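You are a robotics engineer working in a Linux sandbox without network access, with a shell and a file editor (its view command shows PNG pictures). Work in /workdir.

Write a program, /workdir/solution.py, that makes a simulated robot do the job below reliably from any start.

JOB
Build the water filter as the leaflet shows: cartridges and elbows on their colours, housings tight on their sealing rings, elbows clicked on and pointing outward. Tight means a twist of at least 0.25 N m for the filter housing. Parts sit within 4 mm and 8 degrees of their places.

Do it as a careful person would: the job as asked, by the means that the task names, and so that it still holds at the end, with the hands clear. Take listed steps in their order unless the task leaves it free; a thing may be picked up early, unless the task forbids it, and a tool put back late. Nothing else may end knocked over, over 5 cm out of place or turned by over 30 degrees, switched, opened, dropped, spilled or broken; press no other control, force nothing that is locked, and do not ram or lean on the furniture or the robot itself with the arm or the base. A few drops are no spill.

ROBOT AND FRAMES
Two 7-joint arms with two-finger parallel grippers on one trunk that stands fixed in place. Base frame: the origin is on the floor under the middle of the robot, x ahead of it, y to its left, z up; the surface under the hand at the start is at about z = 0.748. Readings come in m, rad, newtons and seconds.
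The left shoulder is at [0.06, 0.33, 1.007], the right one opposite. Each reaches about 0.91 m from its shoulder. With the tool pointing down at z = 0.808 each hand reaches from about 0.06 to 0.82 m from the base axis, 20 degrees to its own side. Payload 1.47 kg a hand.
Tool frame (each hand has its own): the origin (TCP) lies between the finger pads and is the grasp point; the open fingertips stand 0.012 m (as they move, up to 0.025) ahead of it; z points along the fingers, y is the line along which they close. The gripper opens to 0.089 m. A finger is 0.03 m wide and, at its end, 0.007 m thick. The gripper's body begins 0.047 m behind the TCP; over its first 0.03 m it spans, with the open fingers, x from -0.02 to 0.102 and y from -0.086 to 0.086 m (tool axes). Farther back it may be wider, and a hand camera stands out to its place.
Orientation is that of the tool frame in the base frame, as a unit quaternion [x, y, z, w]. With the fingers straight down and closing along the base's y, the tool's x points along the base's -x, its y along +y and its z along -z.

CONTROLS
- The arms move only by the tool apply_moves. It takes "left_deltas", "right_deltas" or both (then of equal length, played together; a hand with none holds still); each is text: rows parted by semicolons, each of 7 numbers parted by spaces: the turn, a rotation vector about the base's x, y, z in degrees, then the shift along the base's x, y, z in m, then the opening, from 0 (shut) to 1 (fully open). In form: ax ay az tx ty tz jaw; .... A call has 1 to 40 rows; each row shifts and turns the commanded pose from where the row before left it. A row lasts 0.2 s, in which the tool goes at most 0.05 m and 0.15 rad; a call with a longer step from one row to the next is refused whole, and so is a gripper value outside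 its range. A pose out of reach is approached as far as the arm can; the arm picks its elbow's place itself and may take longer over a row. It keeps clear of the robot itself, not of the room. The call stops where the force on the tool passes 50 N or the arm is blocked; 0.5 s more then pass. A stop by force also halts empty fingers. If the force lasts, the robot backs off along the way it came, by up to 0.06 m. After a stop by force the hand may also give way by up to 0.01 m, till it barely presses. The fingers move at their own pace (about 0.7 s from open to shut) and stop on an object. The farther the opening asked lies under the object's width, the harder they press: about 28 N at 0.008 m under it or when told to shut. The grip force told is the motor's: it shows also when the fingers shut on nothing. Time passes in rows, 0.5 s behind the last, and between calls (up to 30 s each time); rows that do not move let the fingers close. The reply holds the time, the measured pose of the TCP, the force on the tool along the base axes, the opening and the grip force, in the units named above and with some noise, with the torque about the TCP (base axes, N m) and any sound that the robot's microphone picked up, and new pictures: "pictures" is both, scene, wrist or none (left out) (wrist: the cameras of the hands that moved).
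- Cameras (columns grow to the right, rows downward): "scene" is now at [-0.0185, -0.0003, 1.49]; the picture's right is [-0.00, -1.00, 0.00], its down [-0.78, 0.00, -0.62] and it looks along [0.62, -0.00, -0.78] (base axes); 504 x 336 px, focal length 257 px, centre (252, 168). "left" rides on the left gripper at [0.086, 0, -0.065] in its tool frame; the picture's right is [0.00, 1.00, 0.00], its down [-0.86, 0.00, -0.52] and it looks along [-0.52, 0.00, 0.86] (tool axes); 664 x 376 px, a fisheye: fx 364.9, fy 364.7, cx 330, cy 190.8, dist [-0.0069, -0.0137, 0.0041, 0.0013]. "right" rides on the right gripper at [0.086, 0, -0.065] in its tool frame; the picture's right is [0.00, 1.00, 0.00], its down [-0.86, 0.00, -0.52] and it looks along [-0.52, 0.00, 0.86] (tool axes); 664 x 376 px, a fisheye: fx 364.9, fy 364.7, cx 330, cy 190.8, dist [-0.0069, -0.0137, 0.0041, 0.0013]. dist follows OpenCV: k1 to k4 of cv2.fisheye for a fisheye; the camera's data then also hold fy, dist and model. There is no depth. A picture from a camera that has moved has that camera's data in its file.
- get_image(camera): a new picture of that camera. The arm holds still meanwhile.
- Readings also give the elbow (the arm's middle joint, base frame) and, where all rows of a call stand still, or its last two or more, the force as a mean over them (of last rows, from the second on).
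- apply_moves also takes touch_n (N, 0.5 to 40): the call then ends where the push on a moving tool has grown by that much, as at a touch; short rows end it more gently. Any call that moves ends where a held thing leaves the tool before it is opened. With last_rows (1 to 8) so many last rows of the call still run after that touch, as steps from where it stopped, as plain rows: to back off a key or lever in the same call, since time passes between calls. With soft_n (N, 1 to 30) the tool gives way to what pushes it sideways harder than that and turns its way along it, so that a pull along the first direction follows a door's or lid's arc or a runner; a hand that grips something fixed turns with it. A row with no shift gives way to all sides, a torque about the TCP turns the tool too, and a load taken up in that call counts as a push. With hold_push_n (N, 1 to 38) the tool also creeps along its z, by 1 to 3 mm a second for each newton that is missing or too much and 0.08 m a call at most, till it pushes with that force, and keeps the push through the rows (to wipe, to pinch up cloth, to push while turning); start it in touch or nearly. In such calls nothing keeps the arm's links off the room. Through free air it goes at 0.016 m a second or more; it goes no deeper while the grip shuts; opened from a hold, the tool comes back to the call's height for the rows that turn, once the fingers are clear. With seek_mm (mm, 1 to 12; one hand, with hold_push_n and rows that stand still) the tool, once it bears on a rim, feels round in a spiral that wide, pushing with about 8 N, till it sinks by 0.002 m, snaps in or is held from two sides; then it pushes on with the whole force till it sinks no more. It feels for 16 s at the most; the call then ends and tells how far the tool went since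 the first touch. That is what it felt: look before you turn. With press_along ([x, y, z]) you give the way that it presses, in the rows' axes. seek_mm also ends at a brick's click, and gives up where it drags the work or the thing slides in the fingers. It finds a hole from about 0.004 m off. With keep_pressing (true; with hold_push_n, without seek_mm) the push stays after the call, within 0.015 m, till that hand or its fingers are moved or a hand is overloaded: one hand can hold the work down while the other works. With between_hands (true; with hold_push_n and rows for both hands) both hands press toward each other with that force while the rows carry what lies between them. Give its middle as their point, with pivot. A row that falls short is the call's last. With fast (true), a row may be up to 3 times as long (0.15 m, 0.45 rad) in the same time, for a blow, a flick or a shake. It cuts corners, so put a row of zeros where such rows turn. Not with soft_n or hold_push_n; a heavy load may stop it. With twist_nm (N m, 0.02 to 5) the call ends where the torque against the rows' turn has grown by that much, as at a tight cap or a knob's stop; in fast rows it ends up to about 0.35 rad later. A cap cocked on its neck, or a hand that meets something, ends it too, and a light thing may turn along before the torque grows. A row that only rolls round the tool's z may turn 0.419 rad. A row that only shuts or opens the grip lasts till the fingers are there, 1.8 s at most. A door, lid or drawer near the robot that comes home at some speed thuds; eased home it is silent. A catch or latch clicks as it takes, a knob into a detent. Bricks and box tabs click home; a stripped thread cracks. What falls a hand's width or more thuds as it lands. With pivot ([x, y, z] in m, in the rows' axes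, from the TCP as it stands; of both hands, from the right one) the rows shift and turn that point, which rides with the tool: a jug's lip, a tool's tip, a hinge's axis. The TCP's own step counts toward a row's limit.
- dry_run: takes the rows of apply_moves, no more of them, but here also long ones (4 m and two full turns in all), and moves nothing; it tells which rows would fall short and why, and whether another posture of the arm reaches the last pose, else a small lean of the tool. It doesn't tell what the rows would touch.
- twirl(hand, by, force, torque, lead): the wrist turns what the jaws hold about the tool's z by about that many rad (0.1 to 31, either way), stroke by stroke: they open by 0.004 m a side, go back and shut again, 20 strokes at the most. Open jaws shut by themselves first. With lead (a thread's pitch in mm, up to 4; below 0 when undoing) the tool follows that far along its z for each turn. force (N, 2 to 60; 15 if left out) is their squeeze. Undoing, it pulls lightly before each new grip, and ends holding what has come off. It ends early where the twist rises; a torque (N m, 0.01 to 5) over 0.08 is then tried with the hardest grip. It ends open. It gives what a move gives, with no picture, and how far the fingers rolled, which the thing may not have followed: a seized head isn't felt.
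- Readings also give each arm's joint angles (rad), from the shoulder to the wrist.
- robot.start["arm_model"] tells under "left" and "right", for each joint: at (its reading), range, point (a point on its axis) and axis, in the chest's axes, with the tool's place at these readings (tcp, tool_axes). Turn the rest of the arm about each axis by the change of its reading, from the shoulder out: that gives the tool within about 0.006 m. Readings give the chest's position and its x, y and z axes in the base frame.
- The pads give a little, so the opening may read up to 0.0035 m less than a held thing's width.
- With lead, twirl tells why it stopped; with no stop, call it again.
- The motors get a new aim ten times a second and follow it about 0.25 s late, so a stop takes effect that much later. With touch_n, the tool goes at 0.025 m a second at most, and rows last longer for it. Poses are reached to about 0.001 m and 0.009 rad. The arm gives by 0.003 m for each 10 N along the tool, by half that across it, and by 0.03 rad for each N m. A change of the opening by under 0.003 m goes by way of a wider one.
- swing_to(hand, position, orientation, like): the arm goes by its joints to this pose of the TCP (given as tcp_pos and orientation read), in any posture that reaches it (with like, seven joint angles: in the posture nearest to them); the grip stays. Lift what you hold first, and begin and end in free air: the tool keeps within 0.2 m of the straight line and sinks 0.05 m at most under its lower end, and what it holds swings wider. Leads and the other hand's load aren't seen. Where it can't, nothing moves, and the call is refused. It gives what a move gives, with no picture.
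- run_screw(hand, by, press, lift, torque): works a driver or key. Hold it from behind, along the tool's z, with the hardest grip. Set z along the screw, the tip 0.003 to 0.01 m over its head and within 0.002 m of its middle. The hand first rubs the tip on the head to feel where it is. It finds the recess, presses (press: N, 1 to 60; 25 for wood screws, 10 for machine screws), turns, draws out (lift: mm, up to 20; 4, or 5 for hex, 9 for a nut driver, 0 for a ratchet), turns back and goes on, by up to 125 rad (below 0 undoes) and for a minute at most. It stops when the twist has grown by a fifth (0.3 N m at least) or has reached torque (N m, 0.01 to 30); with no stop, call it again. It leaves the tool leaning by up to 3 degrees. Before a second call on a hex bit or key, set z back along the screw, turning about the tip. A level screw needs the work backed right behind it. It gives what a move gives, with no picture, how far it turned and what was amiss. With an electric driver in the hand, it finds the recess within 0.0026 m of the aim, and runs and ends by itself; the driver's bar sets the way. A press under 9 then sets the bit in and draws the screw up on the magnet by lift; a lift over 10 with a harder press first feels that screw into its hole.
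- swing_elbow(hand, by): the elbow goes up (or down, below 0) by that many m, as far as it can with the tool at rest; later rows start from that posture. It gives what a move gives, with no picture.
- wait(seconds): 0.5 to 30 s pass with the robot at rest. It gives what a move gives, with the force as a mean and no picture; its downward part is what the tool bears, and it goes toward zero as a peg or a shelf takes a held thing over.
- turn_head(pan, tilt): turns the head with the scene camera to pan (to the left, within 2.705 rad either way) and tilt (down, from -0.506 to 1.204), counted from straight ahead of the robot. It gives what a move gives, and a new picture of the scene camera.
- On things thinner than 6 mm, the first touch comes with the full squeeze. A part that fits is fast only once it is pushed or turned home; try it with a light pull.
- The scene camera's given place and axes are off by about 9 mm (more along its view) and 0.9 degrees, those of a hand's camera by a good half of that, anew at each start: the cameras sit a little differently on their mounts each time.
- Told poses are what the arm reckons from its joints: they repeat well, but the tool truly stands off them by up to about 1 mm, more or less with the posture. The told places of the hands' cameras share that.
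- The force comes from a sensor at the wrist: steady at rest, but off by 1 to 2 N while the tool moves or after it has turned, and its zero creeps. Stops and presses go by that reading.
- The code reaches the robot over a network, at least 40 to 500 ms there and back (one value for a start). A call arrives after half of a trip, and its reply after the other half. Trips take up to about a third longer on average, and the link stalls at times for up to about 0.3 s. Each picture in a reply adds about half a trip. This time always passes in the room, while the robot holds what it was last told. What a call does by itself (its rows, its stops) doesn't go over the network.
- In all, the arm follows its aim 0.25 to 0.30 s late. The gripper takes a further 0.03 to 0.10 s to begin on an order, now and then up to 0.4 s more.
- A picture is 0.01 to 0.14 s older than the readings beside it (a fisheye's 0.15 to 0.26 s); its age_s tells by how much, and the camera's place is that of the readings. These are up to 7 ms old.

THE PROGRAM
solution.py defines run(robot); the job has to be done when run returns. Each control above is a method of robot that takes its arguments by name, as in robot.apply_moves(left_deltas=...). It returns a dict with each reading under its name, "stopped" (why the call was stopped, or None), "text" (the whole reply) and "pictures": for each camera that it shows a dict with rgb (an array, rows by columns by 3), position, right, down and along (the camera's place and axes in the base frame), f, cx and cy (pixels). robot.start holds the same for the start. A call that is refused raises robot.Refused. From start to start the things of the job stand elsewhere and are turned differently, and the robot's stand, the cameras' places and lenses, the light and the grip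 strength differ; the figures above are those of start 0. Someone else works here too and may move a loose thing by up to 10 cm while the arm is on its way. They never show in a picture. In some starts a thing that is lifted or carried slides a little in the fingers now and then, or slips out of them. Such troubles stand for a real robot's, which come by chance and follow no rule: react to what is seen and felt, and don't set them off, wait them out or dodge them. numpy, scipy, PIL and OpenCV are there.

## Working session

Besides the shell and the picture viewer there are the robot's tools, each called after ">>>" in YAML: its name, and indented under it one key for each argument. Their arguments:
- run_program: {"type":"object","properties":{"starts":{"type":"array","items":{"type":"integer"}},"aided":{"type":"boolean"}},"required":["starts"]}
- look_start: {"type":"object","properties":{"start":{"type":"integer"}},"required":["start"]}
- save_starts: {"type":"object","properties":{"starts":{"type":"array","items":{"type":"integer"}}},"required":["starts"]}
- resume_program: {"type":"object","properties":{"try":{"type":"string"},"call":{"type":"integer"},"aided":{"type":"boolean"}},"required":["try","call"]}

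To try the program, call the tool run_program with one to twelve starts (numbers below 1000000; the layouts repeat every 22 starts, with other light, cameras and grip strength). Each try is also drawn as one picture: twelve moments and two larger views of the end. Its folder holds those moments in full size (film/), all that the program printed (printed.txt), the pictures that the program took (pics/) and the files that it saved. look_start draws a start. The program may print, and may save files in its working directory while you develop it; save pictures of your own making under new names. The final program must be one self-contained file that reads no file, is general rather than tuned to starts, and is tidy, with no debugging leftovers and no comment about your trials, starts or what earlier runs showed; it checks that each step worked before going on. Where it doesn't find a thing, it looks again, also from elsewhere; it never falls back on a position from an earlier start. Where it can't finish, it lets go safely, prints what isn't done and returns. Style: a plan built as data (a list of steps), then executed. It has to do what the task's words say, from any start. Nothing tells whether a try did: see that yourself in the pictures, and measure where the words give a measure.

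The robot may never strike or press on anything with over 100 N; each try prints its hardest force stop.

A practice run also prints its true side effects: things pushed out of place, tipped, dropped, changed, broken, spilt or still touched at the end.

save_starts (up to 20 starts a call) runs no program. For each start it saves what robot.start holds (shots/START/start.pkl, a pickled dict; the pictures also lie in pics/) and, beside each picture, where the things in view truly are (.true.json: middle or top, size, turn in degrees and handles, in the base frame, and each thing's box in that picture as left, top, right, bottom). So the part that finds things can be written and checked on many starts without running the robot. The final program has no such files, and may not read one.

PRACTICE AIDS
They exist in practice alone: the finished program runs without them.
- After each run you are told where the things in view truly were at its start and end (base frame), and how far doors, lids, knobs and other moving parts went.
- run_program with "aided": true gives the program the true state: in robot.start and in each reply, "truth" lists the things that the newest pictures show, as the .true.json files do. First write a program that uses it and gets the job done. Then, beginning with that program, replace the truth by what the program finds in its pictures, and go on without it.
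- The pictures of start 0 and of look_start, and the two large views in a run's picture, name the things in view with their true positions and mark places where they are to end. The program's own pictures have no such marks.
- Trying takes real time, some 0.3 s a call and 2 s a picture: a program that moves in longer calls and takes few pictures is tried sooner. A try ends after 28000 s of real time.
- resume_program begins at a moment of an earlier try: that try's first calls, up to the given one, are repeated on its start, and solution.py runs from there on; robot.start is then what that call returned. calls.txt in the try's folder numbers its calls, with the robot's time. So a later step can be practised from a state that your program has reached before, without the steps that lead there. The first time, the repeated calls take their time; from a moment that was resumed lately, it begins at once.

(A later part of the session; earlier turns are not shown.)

View /workdir/dev/a.png

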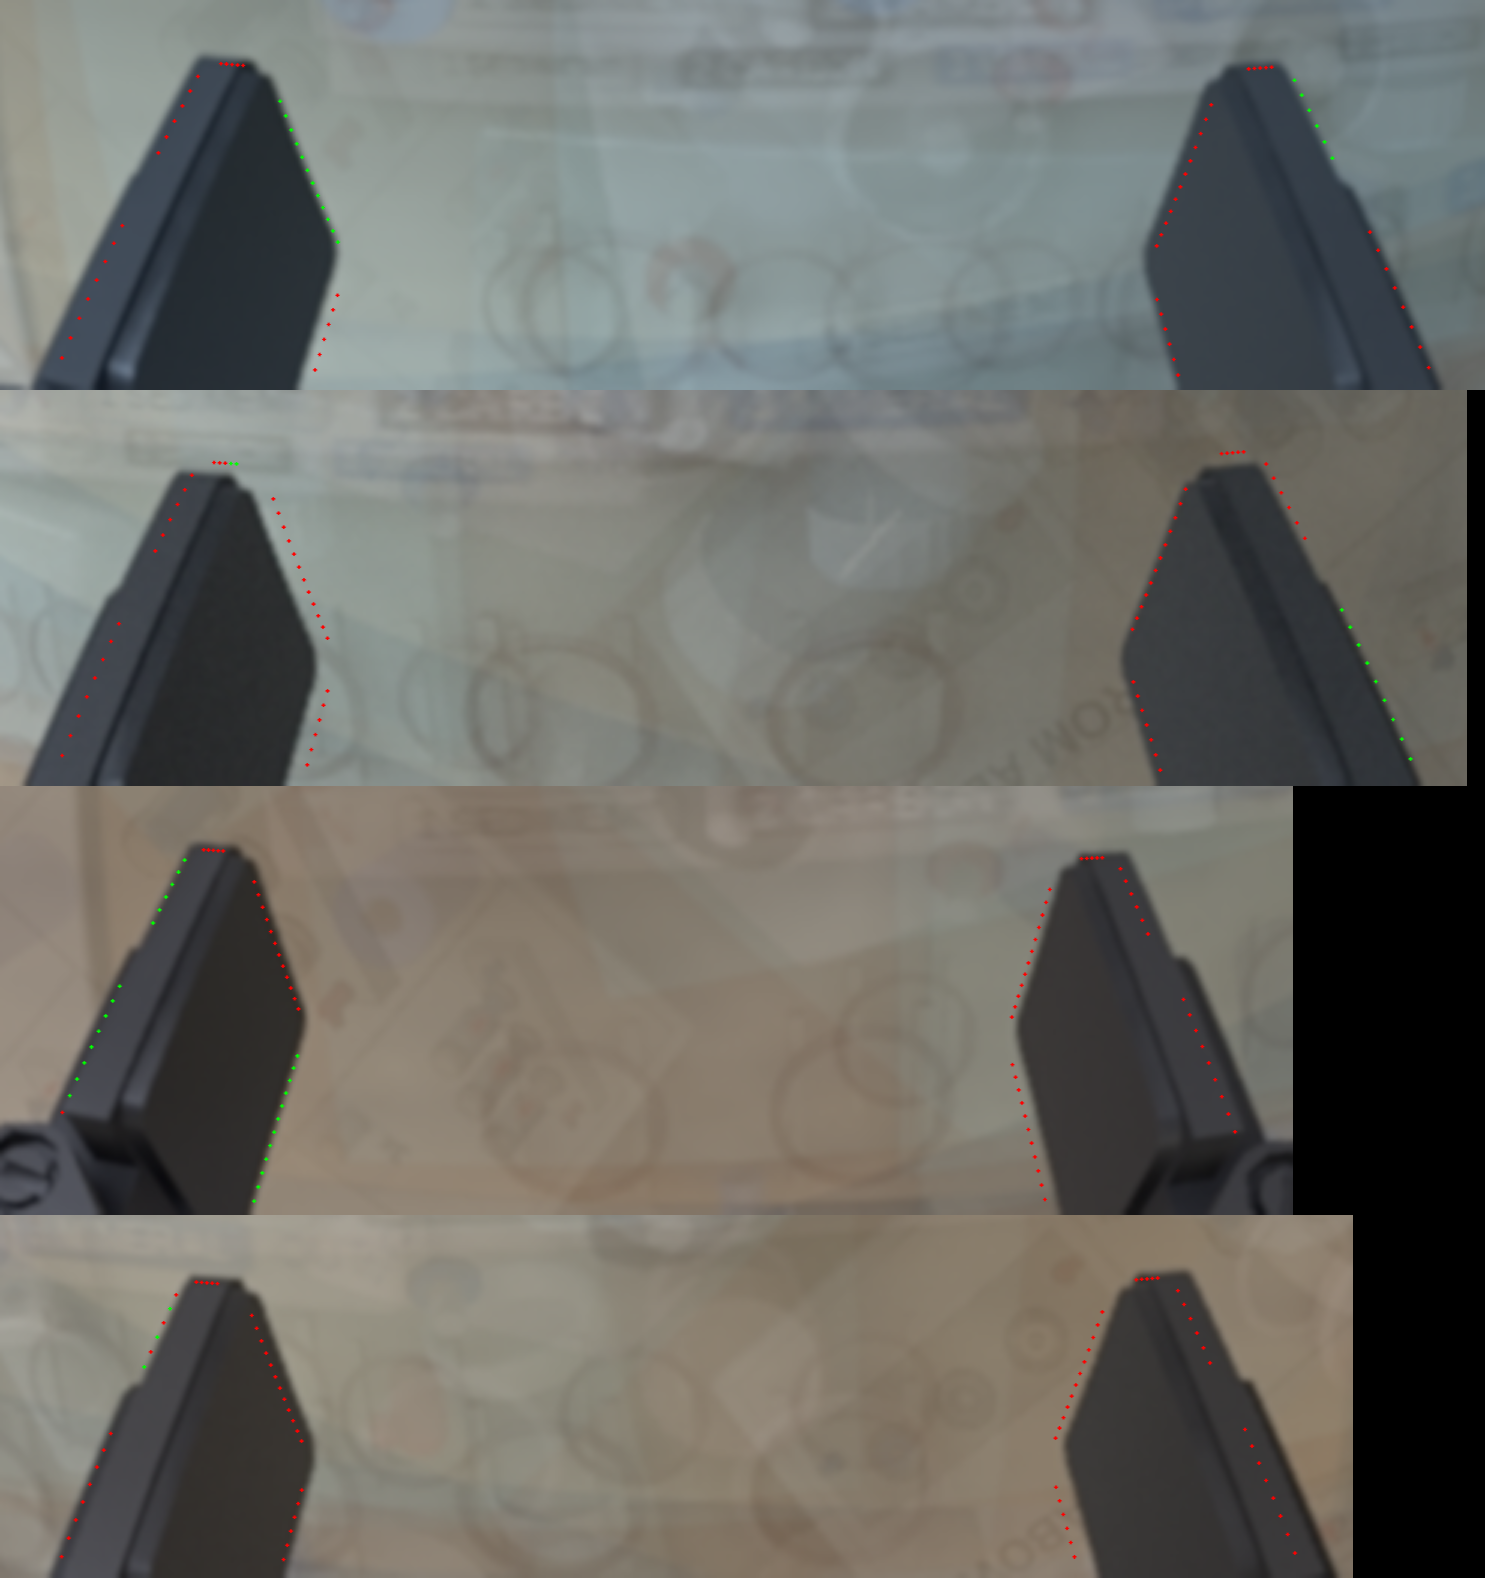

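```bash
cd /workdir && ls -la . src dev runs && cat src/10_geometry.py src/20_shapes.py src/30_vision.py
```

```text
.:
total 44
drwxr-xr-x  8 agent agent 4096 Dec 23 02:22 .
drwxr-xr-x 22 root  root  4096 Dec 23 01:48 ..
drwxr-xr-x  2 agent agent 4096 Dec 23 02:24 dev
drwxr-xr-x  2 agent agent 4096 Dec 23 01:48 pics
drwxr-xr-x 18 agent agent 4096 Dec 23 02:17 runs
drwxr-xr-x 42 agent agent 4096 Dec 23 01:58 shots
-rw-r--r--  1 agent agent 4879 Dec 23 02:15 solution.py
drwxr-xr-x  2 agent agent 4096 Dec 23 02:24 src
drwxr-xr-x  3 agent agent 4096 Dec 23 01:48 start0

dev:
total 13732
drwxr-xr-x 2 agent agent    4096 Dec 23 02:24 .
drwxr-xr-x 8 agent agent    4096 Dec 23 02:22 ..
-rw-r--r-- 1 agent agent    1401 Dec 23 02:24 S.py
-rw-r--r-- 1 agent agent 1228563 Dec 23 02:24 a.png
-rw-r--r-- 1 agent agent 4293188 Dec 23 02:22 b.png
-rw-r--r-- 1 agent agent     241 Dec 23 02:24 build.py
-rw-r--r-- 1 agent agent 2219523 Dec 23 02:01 c.png
-rw-r--r-- 1 agent agent     176 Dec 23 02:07 c0l.npy
-rw-r--r-- 1 agent agent     176 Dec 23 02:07 c0r.npy
-rw-r--r-- 1 agent agent    2941 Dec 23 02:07 cam.py
-rw-r--r-- 1 agent agent     399 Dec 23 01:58 common.py
-rw-r--r-- 1 agent agent     598 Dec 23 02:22 data.py
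-rw-r--r-- 1 agent agent    2149 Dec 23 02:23 epi.pkl
-rw-r--r-- 1 agent agent     347 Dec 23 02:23 fing.py
-rw-r--r-- 1 agent agent    1493 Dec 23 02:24 fing2.py
-rw-r--r-- 1 agent agent    1893 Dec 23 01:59 lib0.py
-rw-r--r-- 1 agent agent    3711 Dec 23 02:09 lib1.py
-rw-r--r-- 1 agent agent 3127414 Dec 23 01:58 m0.png
-rw-r--r-- 1 agent agent 3118872 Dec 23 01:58 m1.png
-rw-r--r-- 1 agent agent    1501 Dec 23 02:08 meas.py
-rw-r--r-- 1 agent agent     872 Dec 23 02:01 mont.py

runs:
total 72
drwxr-xr-x 18 agent agent 4096 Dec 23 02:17 .
drwxr-xr-x  8 agent agent 4096 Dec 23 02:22 ..
drwxr-xr-x  3 agent agent 4096 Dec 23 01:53 002_start1
drwxr-xr-x  4 agent agent 4096 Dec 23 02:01 004_start0
drwxr-xr-x  4 agent agent 4096 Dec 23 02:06 005_start0
drwxr-xr-x  4 agent agent 4096 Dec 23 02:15 006_start0
drwxr-xr-x  4 agent agent 4096 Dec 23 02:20 007_start1
drwxr-xr-x  4 agent agent 4096 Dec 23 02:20 007_start10
drwxr-xr-x  4 agent agent 4096 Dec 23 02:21 007_start11
drwxr-xr-x  4 agent agent 4096 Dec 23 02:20 007_start17
drwxr-xr-x  4 agent agent 4096 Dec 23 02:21 007_start18
drwxr-xr-x  4 agent agent 4096 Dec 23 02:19 007_start19
drwxr-xr-x  4 agent agent 4096 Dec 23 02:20 007_start21
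drwxr-xr-x  4 agent agent 4096 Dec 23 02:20 007_start3
drwxr-xr-x  4 agent agent 4096 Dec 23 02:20 007_start4
drwxr-xr-x  4 agent agent 4096 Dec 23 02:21 007_start6
drwxr-xr-x  4 agent agent 4096 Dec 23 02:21 007_start7
drwxr-xr-x  4 agent agent 4096 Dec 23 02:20 007_start9

src:
total 24
drwxr-xr-x 2 agent agent 4096 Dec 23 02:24 .
drwxr-xr-x 8 agent agent 4096 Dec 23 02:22 ..
-rw-r--r-- 1 agent agent 3948 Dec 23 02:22 10_geometry.py
-rw-r--r-- 1 agent agent  674 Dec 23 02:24 20_shapes.py
-rw-r--r-- 1 agent agent 7416 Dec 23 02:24 30_vision.py
import itertools
from dataclasses import dataclass, field

import cv2
import numpy as np
from scipy import ndimage
from scipy.spatial.transform import Rotation

# ---------------------------------------------------------------------------
# Geometry: a pose is a 4 x 4 matrix, lengths are in m and angles in rad
# ---------------------------------------------------------------------------

X, Y, Z = np.eye(3)
DEG = np.pi / 180


def pose(axes=None, origin=(0, 0, 0)):
    result = np.eye(4)
    if axes is not None:
        result[:3, :3] = axes
    result[:3, 3] = origin
    return result


def shift(offset):
    return pose(origin=offset)


def turn(vector):
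    return pose(cv2.Rodrigues(np.asarray(vector, float))[0])


def turn_about(point, vector):
    return shift(point) @ turn(vector) @ shift(-np.asarray(point))


def nudge(six):
    """The pose given by three shifts and a rotation vector."""
    return shift(six[:3]) @ turn(six[3:])


def inverse(frame):
    return pose(frame[:3, :3].T, -frame[:3, :3].T @ frame[:3, 3])


def carry(frame, points):
    return np.asarray(points) @ frame[:3, :3].T + frame[:3, 3]


def turn_between(start, end):
    return Rotation.from_matrix(end[:3, :3] @ start[:3, :3].T).as_rotvec()


def length(vectors):
    return np.linalg.norm(vectors, axis=-1)


def unit(vectors):
    return vectors / np.maximum(length(vectors), 1e-12)[..., None]


def wrap(angle):
    return (angle + np.pi) % (2 * np.pi) - np.pi


def heading(vector):
    return np.arctan2(vector[1], vector[0])


def angle_between(first, second):
    return np.arccos(np.clip(unit(first) @ unit(second), -1, 1))


@dataclass
class Solid:
    """A box of three half sizes, or a tube of a middle radius, half wall and half height."""
    frame: np.ndarray
    half: tuple
    radius: float = None

    def distance(self, points):
        local = (points - self.frame[:3, 3]) @ self.frame[:3, :3]
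        x, y, z = local[..., 0], local[..., 1], local[..., 2]
        spans = (x, y, z) if self.radius is None else (np.hypot(x, y) - self.radius, z)
        over = np.array([np.abs(span) - half for span, half in zip(spans, self.half)])
        return np.sqrt((np.maximum(over, 0) ** 2).sum(0)) + np.minimum(over.max(0), 0)

    def moved(self, frame):
        return Solid(frame @ self.frame, self.half, self.radius)


def box(xs, ys, zs):
    spans = np.array([xs, ys, zs], float)
    return Solid(shift(spans.mean(1)), np.abs(spans[:, 1] - spans[:, 0]) / 2)


def tube(outer, low, high, inner=None):
    inner = -outer if inner is None else inner
    return Solid(shift(Z * (low + high) / 2), ((outer - inner) / 2, (high - low) / 2),
                 (outer + inner) / 2)


def distance_to(solids, points):
    return np.min([solid.distance(points) for solid in solids], axis=0)


# An edge is an array with a row for each of its points: place, direction and girth.
# With a girth, the point stands for one side of the outline of a rod that thick.

def line(start, end, girth=0.0, gap=0.003):
    start, end = np.array(start, float), np.array(end, float)
    count = max(2, int(length(end - start) / gap) + 1)
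    return np.column_stack([np.linspace(start, end, count),
                            np.tile(unit(end - start), (count, 1)), np.full(count, girth)])


def circle(radius, height, girth=0.0, gap=0.003):
    angles = np.linspace(0, 2 * np.pi, max(12, int(2 * np.pi * radius / gap)), endpoint=False)
    cos, sin, one = np.cos(angles), np.sin(angles), np.ones(len(angles))
    return np.column_stack([radius * cos, radius * sin, height * one, -sin, cos, 0 * one,
                            girth * one])


def flanks(radius, low, high, gap=0.003):
    return np.vstack([line(Z * low, Z * high, side * radius, gap) for side in (1, -1)])


def moved_edges(frame, *edges):
    rows = np.vstack(edges)
    return np.column_stack([carry(frame, rows[:, :3]), rows[:, 3:6] @ frame[:3, :3].T,
                            rows[:, 6]])


@dataclass
class Shape:
    edges: np.ndarray
    solids: list


def fingertip(width):
    """How far the fingertips stand ahead of the TCP: the fingers swing on links."""
    return np.sqrt(0.055 ** 2 - (width / 2 - 0.009) ** 2) - 0.030


def finger_solids(width):
    pad, tip = width / 2, fingertip(width)
    pieces = [(0.016, 0, 0.007, 0.018, 0), (0.016, 0, 0.0115, 0.042, 0.016),
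              (0.018, 0.003, 0.021, 0.056, 0.038), (0.018, 0.012, 0.036, 0.07, 0.048)]
    return [box((-half, half), (side * (pad + inner), side * (pad + outer)),
                (tip - back, tip - front))
            for side in (1, -1) for half, inner, outer, back, front in pieces]


# ---------------------------------------------------------------------------
# Pictures, and fitting the outline of a shape to them
# ---------------------------------------------------------------------------

class View:
    """A picture of a hand's fisheye camera. The mount corrects the camera's told pose."""

    def __init__(self, picture, tool, width, mount):
        left, _, right = np.linalg.svd(
            np.column_stack([picture["right"], picture["down"], picture["along"]]))
        self.told = pose(left @ right, picture["position"])
        self.focal = np.array([picture["f"], picture["fy"]])
        self.centre = np.array([picture["cx"], picture["cy"]])
        self.lens = np.r_[picture["dist"][::-1], 1]
        self.image = cv2.GaussianBlur(np.asarray(picture["rgb"], np.float32), (0, 0), 0.8)
        self.tool, self.width = tool, width
        self.set_mount(mount)

    def set_mount(self, mount):
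        self.frame = self.told @ mount
        self.eye = self.frame[:3, 3]
        self.open = np.zeros(self.image.shape[:2], np.float32)
        self.open[4:-4, 4:-4] = 1
        for solid in finger_solids(self.width):
            corners = np.array(list(itertools.product((-1, 1), repeat=3))) * (solid.half + 0.0008)
            pixels = self.project(carry(self.tool @ solid.frame, corners))
            cv2.fillConvexPoly(self.open, cv2.convexHull(pixels.round().astype(np.int32)), 0)

    def pixels(self, points):
        """Where points, given in the camera's frame, show in the picture."""
        across = np.maximum(np.hypot(points[..., 0], points[..., 1]), 1e-9)
        angle = np.arctan2(across, points[..., 2])
        scale = angle * np.polyval(self.lens, angle ** 2) / across
        return points[..., :2] * scale[..., None] * self.focal + self.centre

    def project(self, points):
        return self.pixels(carry(inverse(self.frame), points))

    def shows(self, points, hiders=()):
        shown = sample(self.open, self.project(points)) > 0.9
        return shown & ~hidden(points, self.eye, hiders)


def sample(image, pixels):
    grid = pixels.astype(np.float32).reshape(-1, pixels.shape[-2], 2)
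    values = cv2.remap(image, grid, None, cv2.INTER_LINEAR, borderMode=cv2.BORDER_REPLICATE)
    return values.reshape(pixels.shape[:-1] + image.shape[2:])


RAY_STEPS = np.r_[0.001, np.arange(0.002, 0.03, 0.002), np.arange(0.03, 0.15, 0.008)]


def hidden(points, eye, solids):
    """Which of the points have a solid between them and the eye."""
    result = np.zeros(len(points), bool)
    toward = unit(eye - points)
    for solid in solids:
        offset = solid.frame[:3, 3] - points
        size = length(np.array(solid.half)) + (solid.radius or 0)
        near = ~result & (length(np.cross(offset, toward)) < size)
        if near.any():
            steps = np.minimum(RAY_STEPS, length(eye - points[near])[:, None])
            rays = points[near, None] + toward[near, None] * steps[..., None]
            result[near] = (solid.distance(rays) < -0.0004).any(1)
    return result


@dataclass
class Sight:
    """A shape as one view should show it; place(x) is its pose in the camera's frame."""
    view: View
    shape: object
    place: object
    hiders: tuple = ()
    masked: bool = True

    def outline(self, x):
        """The visible edge points in the shape's frame, with their pixels and normals."""
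        frame = self.place(x)
        eye = inverse(frame)[:3, 3]
        places, directions, girths = np.hsplit(self.shape.edges, [3, 6])
        toward = eye - places
        toward -= directions * (toward * directions).sum(1, keepdims=True)
        sine = np.minimum(np.abs(girths) / (length(toward)[:, None] + 1e-9), 1)
        points = (places + girths * np.sqrt(1 - sine ** 2) * np.cross(directions, unit(toward))
                  + np.abs(girths) * sine * unit(toward))
        pixels = self.view.pixels(carry(frame, points))
        keep = (sine[:, 0] < 0.9) & (pixels > 4).all(1)
        keep &= (pixels < np.array(self.view.open.shape[::-1]) - 5).all(1)
        if self.masked:
            keep &= sample(self.view.open, pixels) > 0.9
        keep[keep] = ~hidden(points[keep], eye, self.shape.solids)
        keep[keep] = ~hidden(carry(self.view.frame @ frame, points[keep]), self.view.eye,
                             self.hiders)
        points, pixels = points[keep], pixels[keep]
        along = unit(self.view.pixels(carry(frame, points + 1e-4 * directions[keep])) - pixels)
        self.kept = keep
        return points, pixels, along[:, ::-1] * (1, -1)

    def match(self, x, reach):
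        """Look for an edge of the picture within reach pixels of each outline point."""
        self.points, self.pixels, self.normals = self.outline(x)
        self.offsets = self.weights = np.zeros(len(self.points))
        if len(self.points) == 0:
            return
        steps = np.arange(-reach - 1.5, reach + 1.6, 0.5)
        centres = self.pixels[:, None] + self.normals[:, None] * steps[:, None]
        aside = 1.5 * self.normals[:, None, ::-1] * (1, -1)
        left, middle, right = (sample(self.view.image, centres + k * aside) for k in (-1, 0, 1))
        profile = (left + middle + right) / 3
        across = length(profile[:, 2:] - profile[:, :-2])
        along = length(right - left)[:, 1:-1] / 3
        strength = np.maximum(across - along, 0) / np.sqrt(profile[:, 1:-1].mean(2) + 20)
        peaks = (across[:, 1:-1] >= across[:, 2:]) & (across[:, 1:-1] > across[:, :-2])
        merit = peaks * np.sqrt(strength[:, 1:-1]) * np.exp(-(steps[2:-2] / reach) ** 2)
        rows, best = np.arange(len(merit)), merit.argmax(1)
        before, top, after = (across[rows, best + k] for k in range(3))
        fraction = (before - after) / np.minimum(before - 2 * top + after, -1e-6) / 2
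        self.offsets = steps[best + 2] + 0.5 * np.clip(fraction, -1, 1)
        self.weights = np.clip(strength[rows, best + 1] / 0.4 - 0.25, 0, 1) * peaks[rows, best]

    def misses(self, x):
        moved = self.view.pixels(carry(self.place(x), self.points)) - self.pixels
        return (moved * self.normals).sum(1) - self.offsets


def align(sights, spread, reaches=(8, 5, 3, 2), start=None):
    """Find the x, expected within spread of zero, that lays the outlines on the pictures.

    Returns x and the share of the outline that has an edge of the picture under it."""
    spread = np.array(spread, float)
    x = np.zeros(len(spread)) if start is None else np.array(start, float)

    def misses(at):
        return np.concatenate([sight.misses(at) for sight in sights])

    for reach in reaches:
        for sight in sights:
            sight.match(x, reach)
        weights = np.concatenate([sight.weights for sight in sights])
        if len(weights) < 8:
            return x, 0.0
        miss = misses(x)
        slopes = np.column_stack([(misses(x + 1e-3 * step) - miss) / 1e-3
                                  for step in np.diag(spread)])
        change = np.zeros(len(x))
        for tolerance in reach * np.array([1, 0.6, 0.4, 0.3, 0.25]):
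            left = miss + slopes @ change
            trust = weights / (1 + (left / tolerance) ** 2)
            change = -np.linalg.solve((slopes.T * trust) @ slopes + np.eye(len(x)),
                                      slopes.T @ (trust * miss) + x / spread)
        x = x + change * spread
    return x, float(np.mean(weights * np.exp(-(misses(x) / 1.3) ** 2)))
```

```bash
cd /workdir && cat dev/S.py dev/data.py dev/common.py dev/lib1.py dev/build.py dev/mont.py dev/fing2.py
```

```text
import glob as _g
for _f in sorted(_g.glob('/workdir/src/[0-9]*.py')): exec(compile(open(_f).read(),_f,'exec'),globals())
def mkview(r,mount=np.eye(4)):
    h=r['hand']; st=r['state']
    return View(r['pic'],pose(Rotation.from_quat(st[h+'_orientation']).as_matrix(),st[h+'_tcp_pos']),st[h+'_width'],mount)
def draw(sight,x,sc=3,crop=True,pad=20,gamma=0.7):
    sight.match(x,2)
    im=(255*(np.clip(sight.view.image,0,255)/255)**gamma).astype(np.uint8)[...,::-1]
    p=sight.pixels
    lo=np.maximum(p.min(0)-pad,0).astype(int) if crop and len(p) else np.zeros(2,int); hi=(p.max(0)+pad).astype(int) if crop and len(p) else np.array([664,376])
    im=cv2.resize(im[lo[1]:hi[1],lo[0]:hi[0]],None,fx=sc,fy=sc,interpolation=cv2.INTER_CUBIC)
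    for q,o,w in zip(p,sight.offsets,sight.weights):
        cv2.circle(im,tuple((((q-lo+0.5)*sc-0.5)*16).astype(int)),20,(0,255,0) if abs(o)<1 and w>0.5 else (0,0,255),-1,cv2.LINE_AA,4)
    return im
def sheet(ims,f='/workdir/dev/a.png',W=1800):
    rows=[[]];w=0
    for i in ims:
        if w+i.shape[1]>W and rows[-1]: rows.append([]);w=0
        rows[-1].append(i);w+=i.shape[1]
    W=max(sum(i.shape[1] for i in r) for r in rows)
    out=[]
    for r in rows:
        H=max(i.shape[0] for i in r); a=np.hstack([cv2.copyMakeBorder(i,0,H-i.shape[0],0,0,0) for i in r]); out.append(cv2.copyMakeBorder(a,0,0,0,W-a.shape[1],0))
    cv2.imwrite(f,np.vstack(out))
import pickle,glob,numpy as np
STARTS=[1,3,4,6,7,9,10,11,17,18,19,21]
def recs(s,run='007'):
    out=[]
    for f in sorted(glob.glob(f'/workdir/runs/{run}_start{s}/0*.pkl')):
        d=pickle.load(open(f,'rb')); d['hand']=list(d['pictures'])[0]; d['pic']=d['pictures'][d['hand']]; d['kind']=f.split('/')[-1][3:-4]; d['file']=f; out.append(d)
    return out
def truth(s,run='007'):
    out=[]
    for r in recs(s,run):
        for t in r['truth']:
            if not any(o['name']==t['name'] and np.linalg.norm(np.subtract(o['centre'],t['centre']))<0.02 for o in out): out.append(t)
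    return out
import pickle, json, numpy as np, cv2, glob, os
def load(s):
    return pickle.load(open(f'/workdir/shots/{s}/start.pkl','rb'))
def truth(s):
    out=[]
    for c in ('scene','left','right'):
        for t in json.load(open(f'/workdir/shots/{s}/pics/000_{c}.true.json'))['things']:
            if not any(o['name']==t['name'] and o['centre']==t['centre'] for o in out): out.append(t)
    return out
import numpy as np, cv2, pickle, time
from scipy.spatial.transform import Rotation as Rot
R0=np.diag([1.,-1,-1])
SH={'left':np.array([0.06,0.33,1.007]),'right':np.array([0.06,-0.33,1.007])}
def rv(v): return Rot.from_rotvec(v).as_matrix()
def rz(a): return rv([0,0,np.radians(a)])
def ry(a): return rv([0,np.radians(a),0])
def ori(yaw,tilt=0): return rz(yaw)@ry(-tilt)@R0
def tip(w): return -0.030+np.sqrt(0.055**2-(w/2-0.009)**2)
def split(R):
    z=R[:,2]; ax=np.cross([0,0,-1],z); n=np.linalg.norm(ax)
    lean=ax/max(n,1e-9)*np.arctan2(n,-z[2]); x=rv(-lean)@R[:,0]
    return lean,np.arctan2(x[1],x[0])
def wrap(a): return (a+np.pi)%(2*np.pi)-np.pi
CAMP=np.array([0.086,0,-0.065]); CAMA=np.array([-0.5175,0,0.8557])
STD=None
class Bot:
    def __init__(s,robot):
        s.r=robot; s.last=robot.start; s.jaw={h:min(1,robot.start[h+'_width']/0.0887) if robot.start[h+'_grasp_force']<5 else 0 for h in('left','right')}; s.n=0
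    def pose(s,h): return np.array(s.last[h+'_tcp_pos']),Rot.from_quat(s.last[h+'_orientation']).as_matrix()
    def say(s,h,tag):
        r=s.last
        ex={k:v for k,v in r.items() if not (k.startswith(('left_','right_','chest','head')) or k in('t','text','stopped','pictures','truth') or 'joints allow' in k)}
        print(h[0],r['t'],tag,'p',r[h+'_tcp_pos'],'F',r[h+'_contact_force'],'M',r[h+'_moment'],'w',r[h+'_width'],r[h+'_grasp_force'],'q',np.degrees(r[h+'_joint angles']).round().astype(int),r['stopped'] or '',ex or '')
    def rows(s,h,rows,tag='rows',**kw):
        for i in range(0,len(rows),40):
            txt=';'.join(' '.join('%.5f'%v for v in r) for r in rows[i:i+40])
            s.last=s.r.apply_moves(**{h+'_deltas':txt},**kw)
            if s.last['stopped']: break
        if tag: s.say(h,tag)
        return s.last
    def still(s,h,n,**kw): return s.rows(h,[[0]*6+[s.jaw[h]]]*n,**kw)
    def grip(s,h,w): s.jaw[h]=min(1,w/0.0887); return s.still(h,2,tag='grip')
    def go(s,h,p=None,R=None,step=0.04,rstep=0.12,tail=2,ease=True,**kw):
        p0,Ra=s.pose(h)
        p=p0 if p is None else np.array(p,float); R=Ra if R is None else R
        def par(p,R):
            lean,yaw=split(R); d=p-0.247*R[:,2]-SH[h]; az=np.arctan2(d[1],d[0]); return lean,az+wrap(yaw-az)
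        (l0,y0),(l1,y1)=par(p0,Ra),par(p,R)
        n=int(max(1,np.ceil(np.linalg.norm(p-p0)/step),np.ceil(np.hypot(np.linalg.norm(l1-l0),y1-y0)/rstep)))
        w=np.array([0.5]+[1]*(n-1)+[0.5,0.2]) if ease else np.ones(n); ts=np.cumsum(w)/w.sum()
        rows=[];pp,Rp=p0,Ra
        for t in ts:
            pn=p0+(p-p0)*t; Rn=rv(l0+(l1-l0)*t)@rv([0,0,y0+(y1-y0)*t])@R0
            rows.append(list(np.degrees(Rot.from_matrix(Rn@Rp.T).as_rotvec()))+list(pn-pp)+[s.jaw[h]]); pp,Rp=pn,Rn
        s.rows(h,rows+[[0]*6+[s.jaw[h]]]*tail,tag=None,**kw)
        p1,R1=s.pose(h)
        s.say(h,f'go err {((p1-p)*1000).round(1)} {np.degrees(Rot.from_matrix(R1@R.T).as_rotvec()).round(1)}')
        return s.last
    def by(s,h,d,**kw): return s.go(h,s.pose(h)[0]+d,**kw)
    def down(s,h,d,f,step=0.002):
        n=int(np.ceil(d/step)); return s.rows(h,[[0,0,0,0,0,-d/n,s.jaw[h]]]*n,touch_n=f,tag='down')
    def snap(s,cam,name,show=None):
        r=s.r.get_image(camera=cam); r['state']={k:v for k,v in s.last.items() if k!='pictures'}
        pickle.dump(r,open(f'{s.n:03d}{name}.pkl','wb')); s.n+=1
        if show: print('   TRUTH',[(t['name'],t['centre'],t['yaw'],t['tilt'],{k:v for k,v in t.items() if k not in('name','centre','yaw','tilt','size','box','foot_top_z')}) for t in r['truth'] if show in t['name'] or 'base' in t['name']])
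        return r
    def view(s,h,target,R,dist,name):
        c=np.array(target)-R@CAMA*dist
        s.go(h,c-R@CAMP,R)
        return s.snap(h,name)
import glob,sys
def text(pat='*'): return ''.join(open(f).read() for f in sorted(glob.glob('/workdir/src/[0-9]*.py')))
if __name__=='__main__':
    open('/workdir/solution.py','w').write(text()+''.join(open(f).read() for f in sys.argv[1:]))
import sys,cv2,numpy as np,pickle
# usage: mont.py out cols scale flip files...
out,cols,sc,flip=sys.argv[1],int(sys.argv[2]),float(sys.argv[3]),int(sys.argv[4])
ims=[]
for f in sys.argv[5:]:
    if f.endswith('.pkl'):
        d=pickle.load(open(f,'rb')); 
        im=(list(d['pictures'].values())[0]['rgb'] if 'pictures' in d else d['rgb'])[...,::-1].copy()
    else: im=cv2.imread(f)
    if flip: im=im[::-1,::-1].copy()
    im=cv2.resize(im,None,fx=sc,fy=sc,interpolation=cv2.INTER_CUBIC if sc>1 else cv2.INTER_AREA)
    cv2.putText(im,f.split('/')[-1][:-4],(3,14),0,0.5,(0,255,255),1)
    ims.append(im)
H=max(i.shape[0] for i in ims);W=max(i.shape[1] for i in ims)
ims=[cv2.copyMakeBorder(i,0,H-i.shape[0],0,W-i.shape[1],0) for i in ims]
while len(ims)%cols: ims.append(ims[0]*0)
cv2.imwrite(out,np.vstack([np.hstack(ims[i:i+cols]) for i in range(0,len(ims),cols)]))
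from S import *
from data import *
np.set_printoptions(suppress=True,linewidth=200,precision=2)
EPI=pickle.load(open('epi.pkl','rb'))
def fshape(w,p):
    pad,tip=w/2,fingertip(w); E=[]
    for s in (1,-1):
        E+= [line((-0.011,s*(pad+p[6]),tip-p[0]),(0.011,s*(pad+p[6]),tip-p[0]),gap=0.002), line((-p[1],s*(pad+p[6]),tip-0.006),(-p[1],s*(pad+p[6]),tip-0.032),gap=0.002),
             line((0.015,s*(pad+0.003),tip-p[2]),(0.015,s*(pad+0.0055),tip-p[2]),gap=0.0005),
             line((0.016,s*(pad+p[3]),tip-0.004),(0.016,s*(pad+p[3]),tip-0.014),gap=0.002),
             line((p[5],s*(pad+p[4]),tip-0.019),(p[5],s*(pad+p[4]),tip-0.036),gap=0.002)]
    return Shape(np.vstack(E),[])
p0=np.array([0.0015,0.015,0.001,0.0065,0.0105,0.011,0.0])
D=[]
for s in STARTS:
    R=recs(s)
    for h in ('left','right'):
        vs=[mkview(r) for r in R if r['hand']==h]
        nom=np.mean([inverse(v.tool)@v.told for v in vs],0)
        v=vs[0]; v.image=np.mean([u.image for u in vs],0)
        D.append((s,h,v,nom))
print(np.mean([d[3] for d in D],0).round(5).tolist(),np.std([d[3] for d in D],0).max())
ims=[];out=[]
for s,h,v,nom in D:
    sg=Sight(v,fshape(v.width,p0),lambda x,nom=nom:inverse(nom@nudge(x)),masked=False)
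    e=EPI[s,h]
    if len(ims)<4: ims.append(draw(sg,e))
    sg2=Sight(v,sg.shape,lambda x:inverse(nom@nudge(e+np.r_[x,0,0,0])),masked=False)
    x,sc=align([sg2],[0.01]*3); out.append(x*1000)
    print(s,h,x*1000,round(sc,2))
print(np.mean(out,0),np.std(out,0))
sheet(ims)
```

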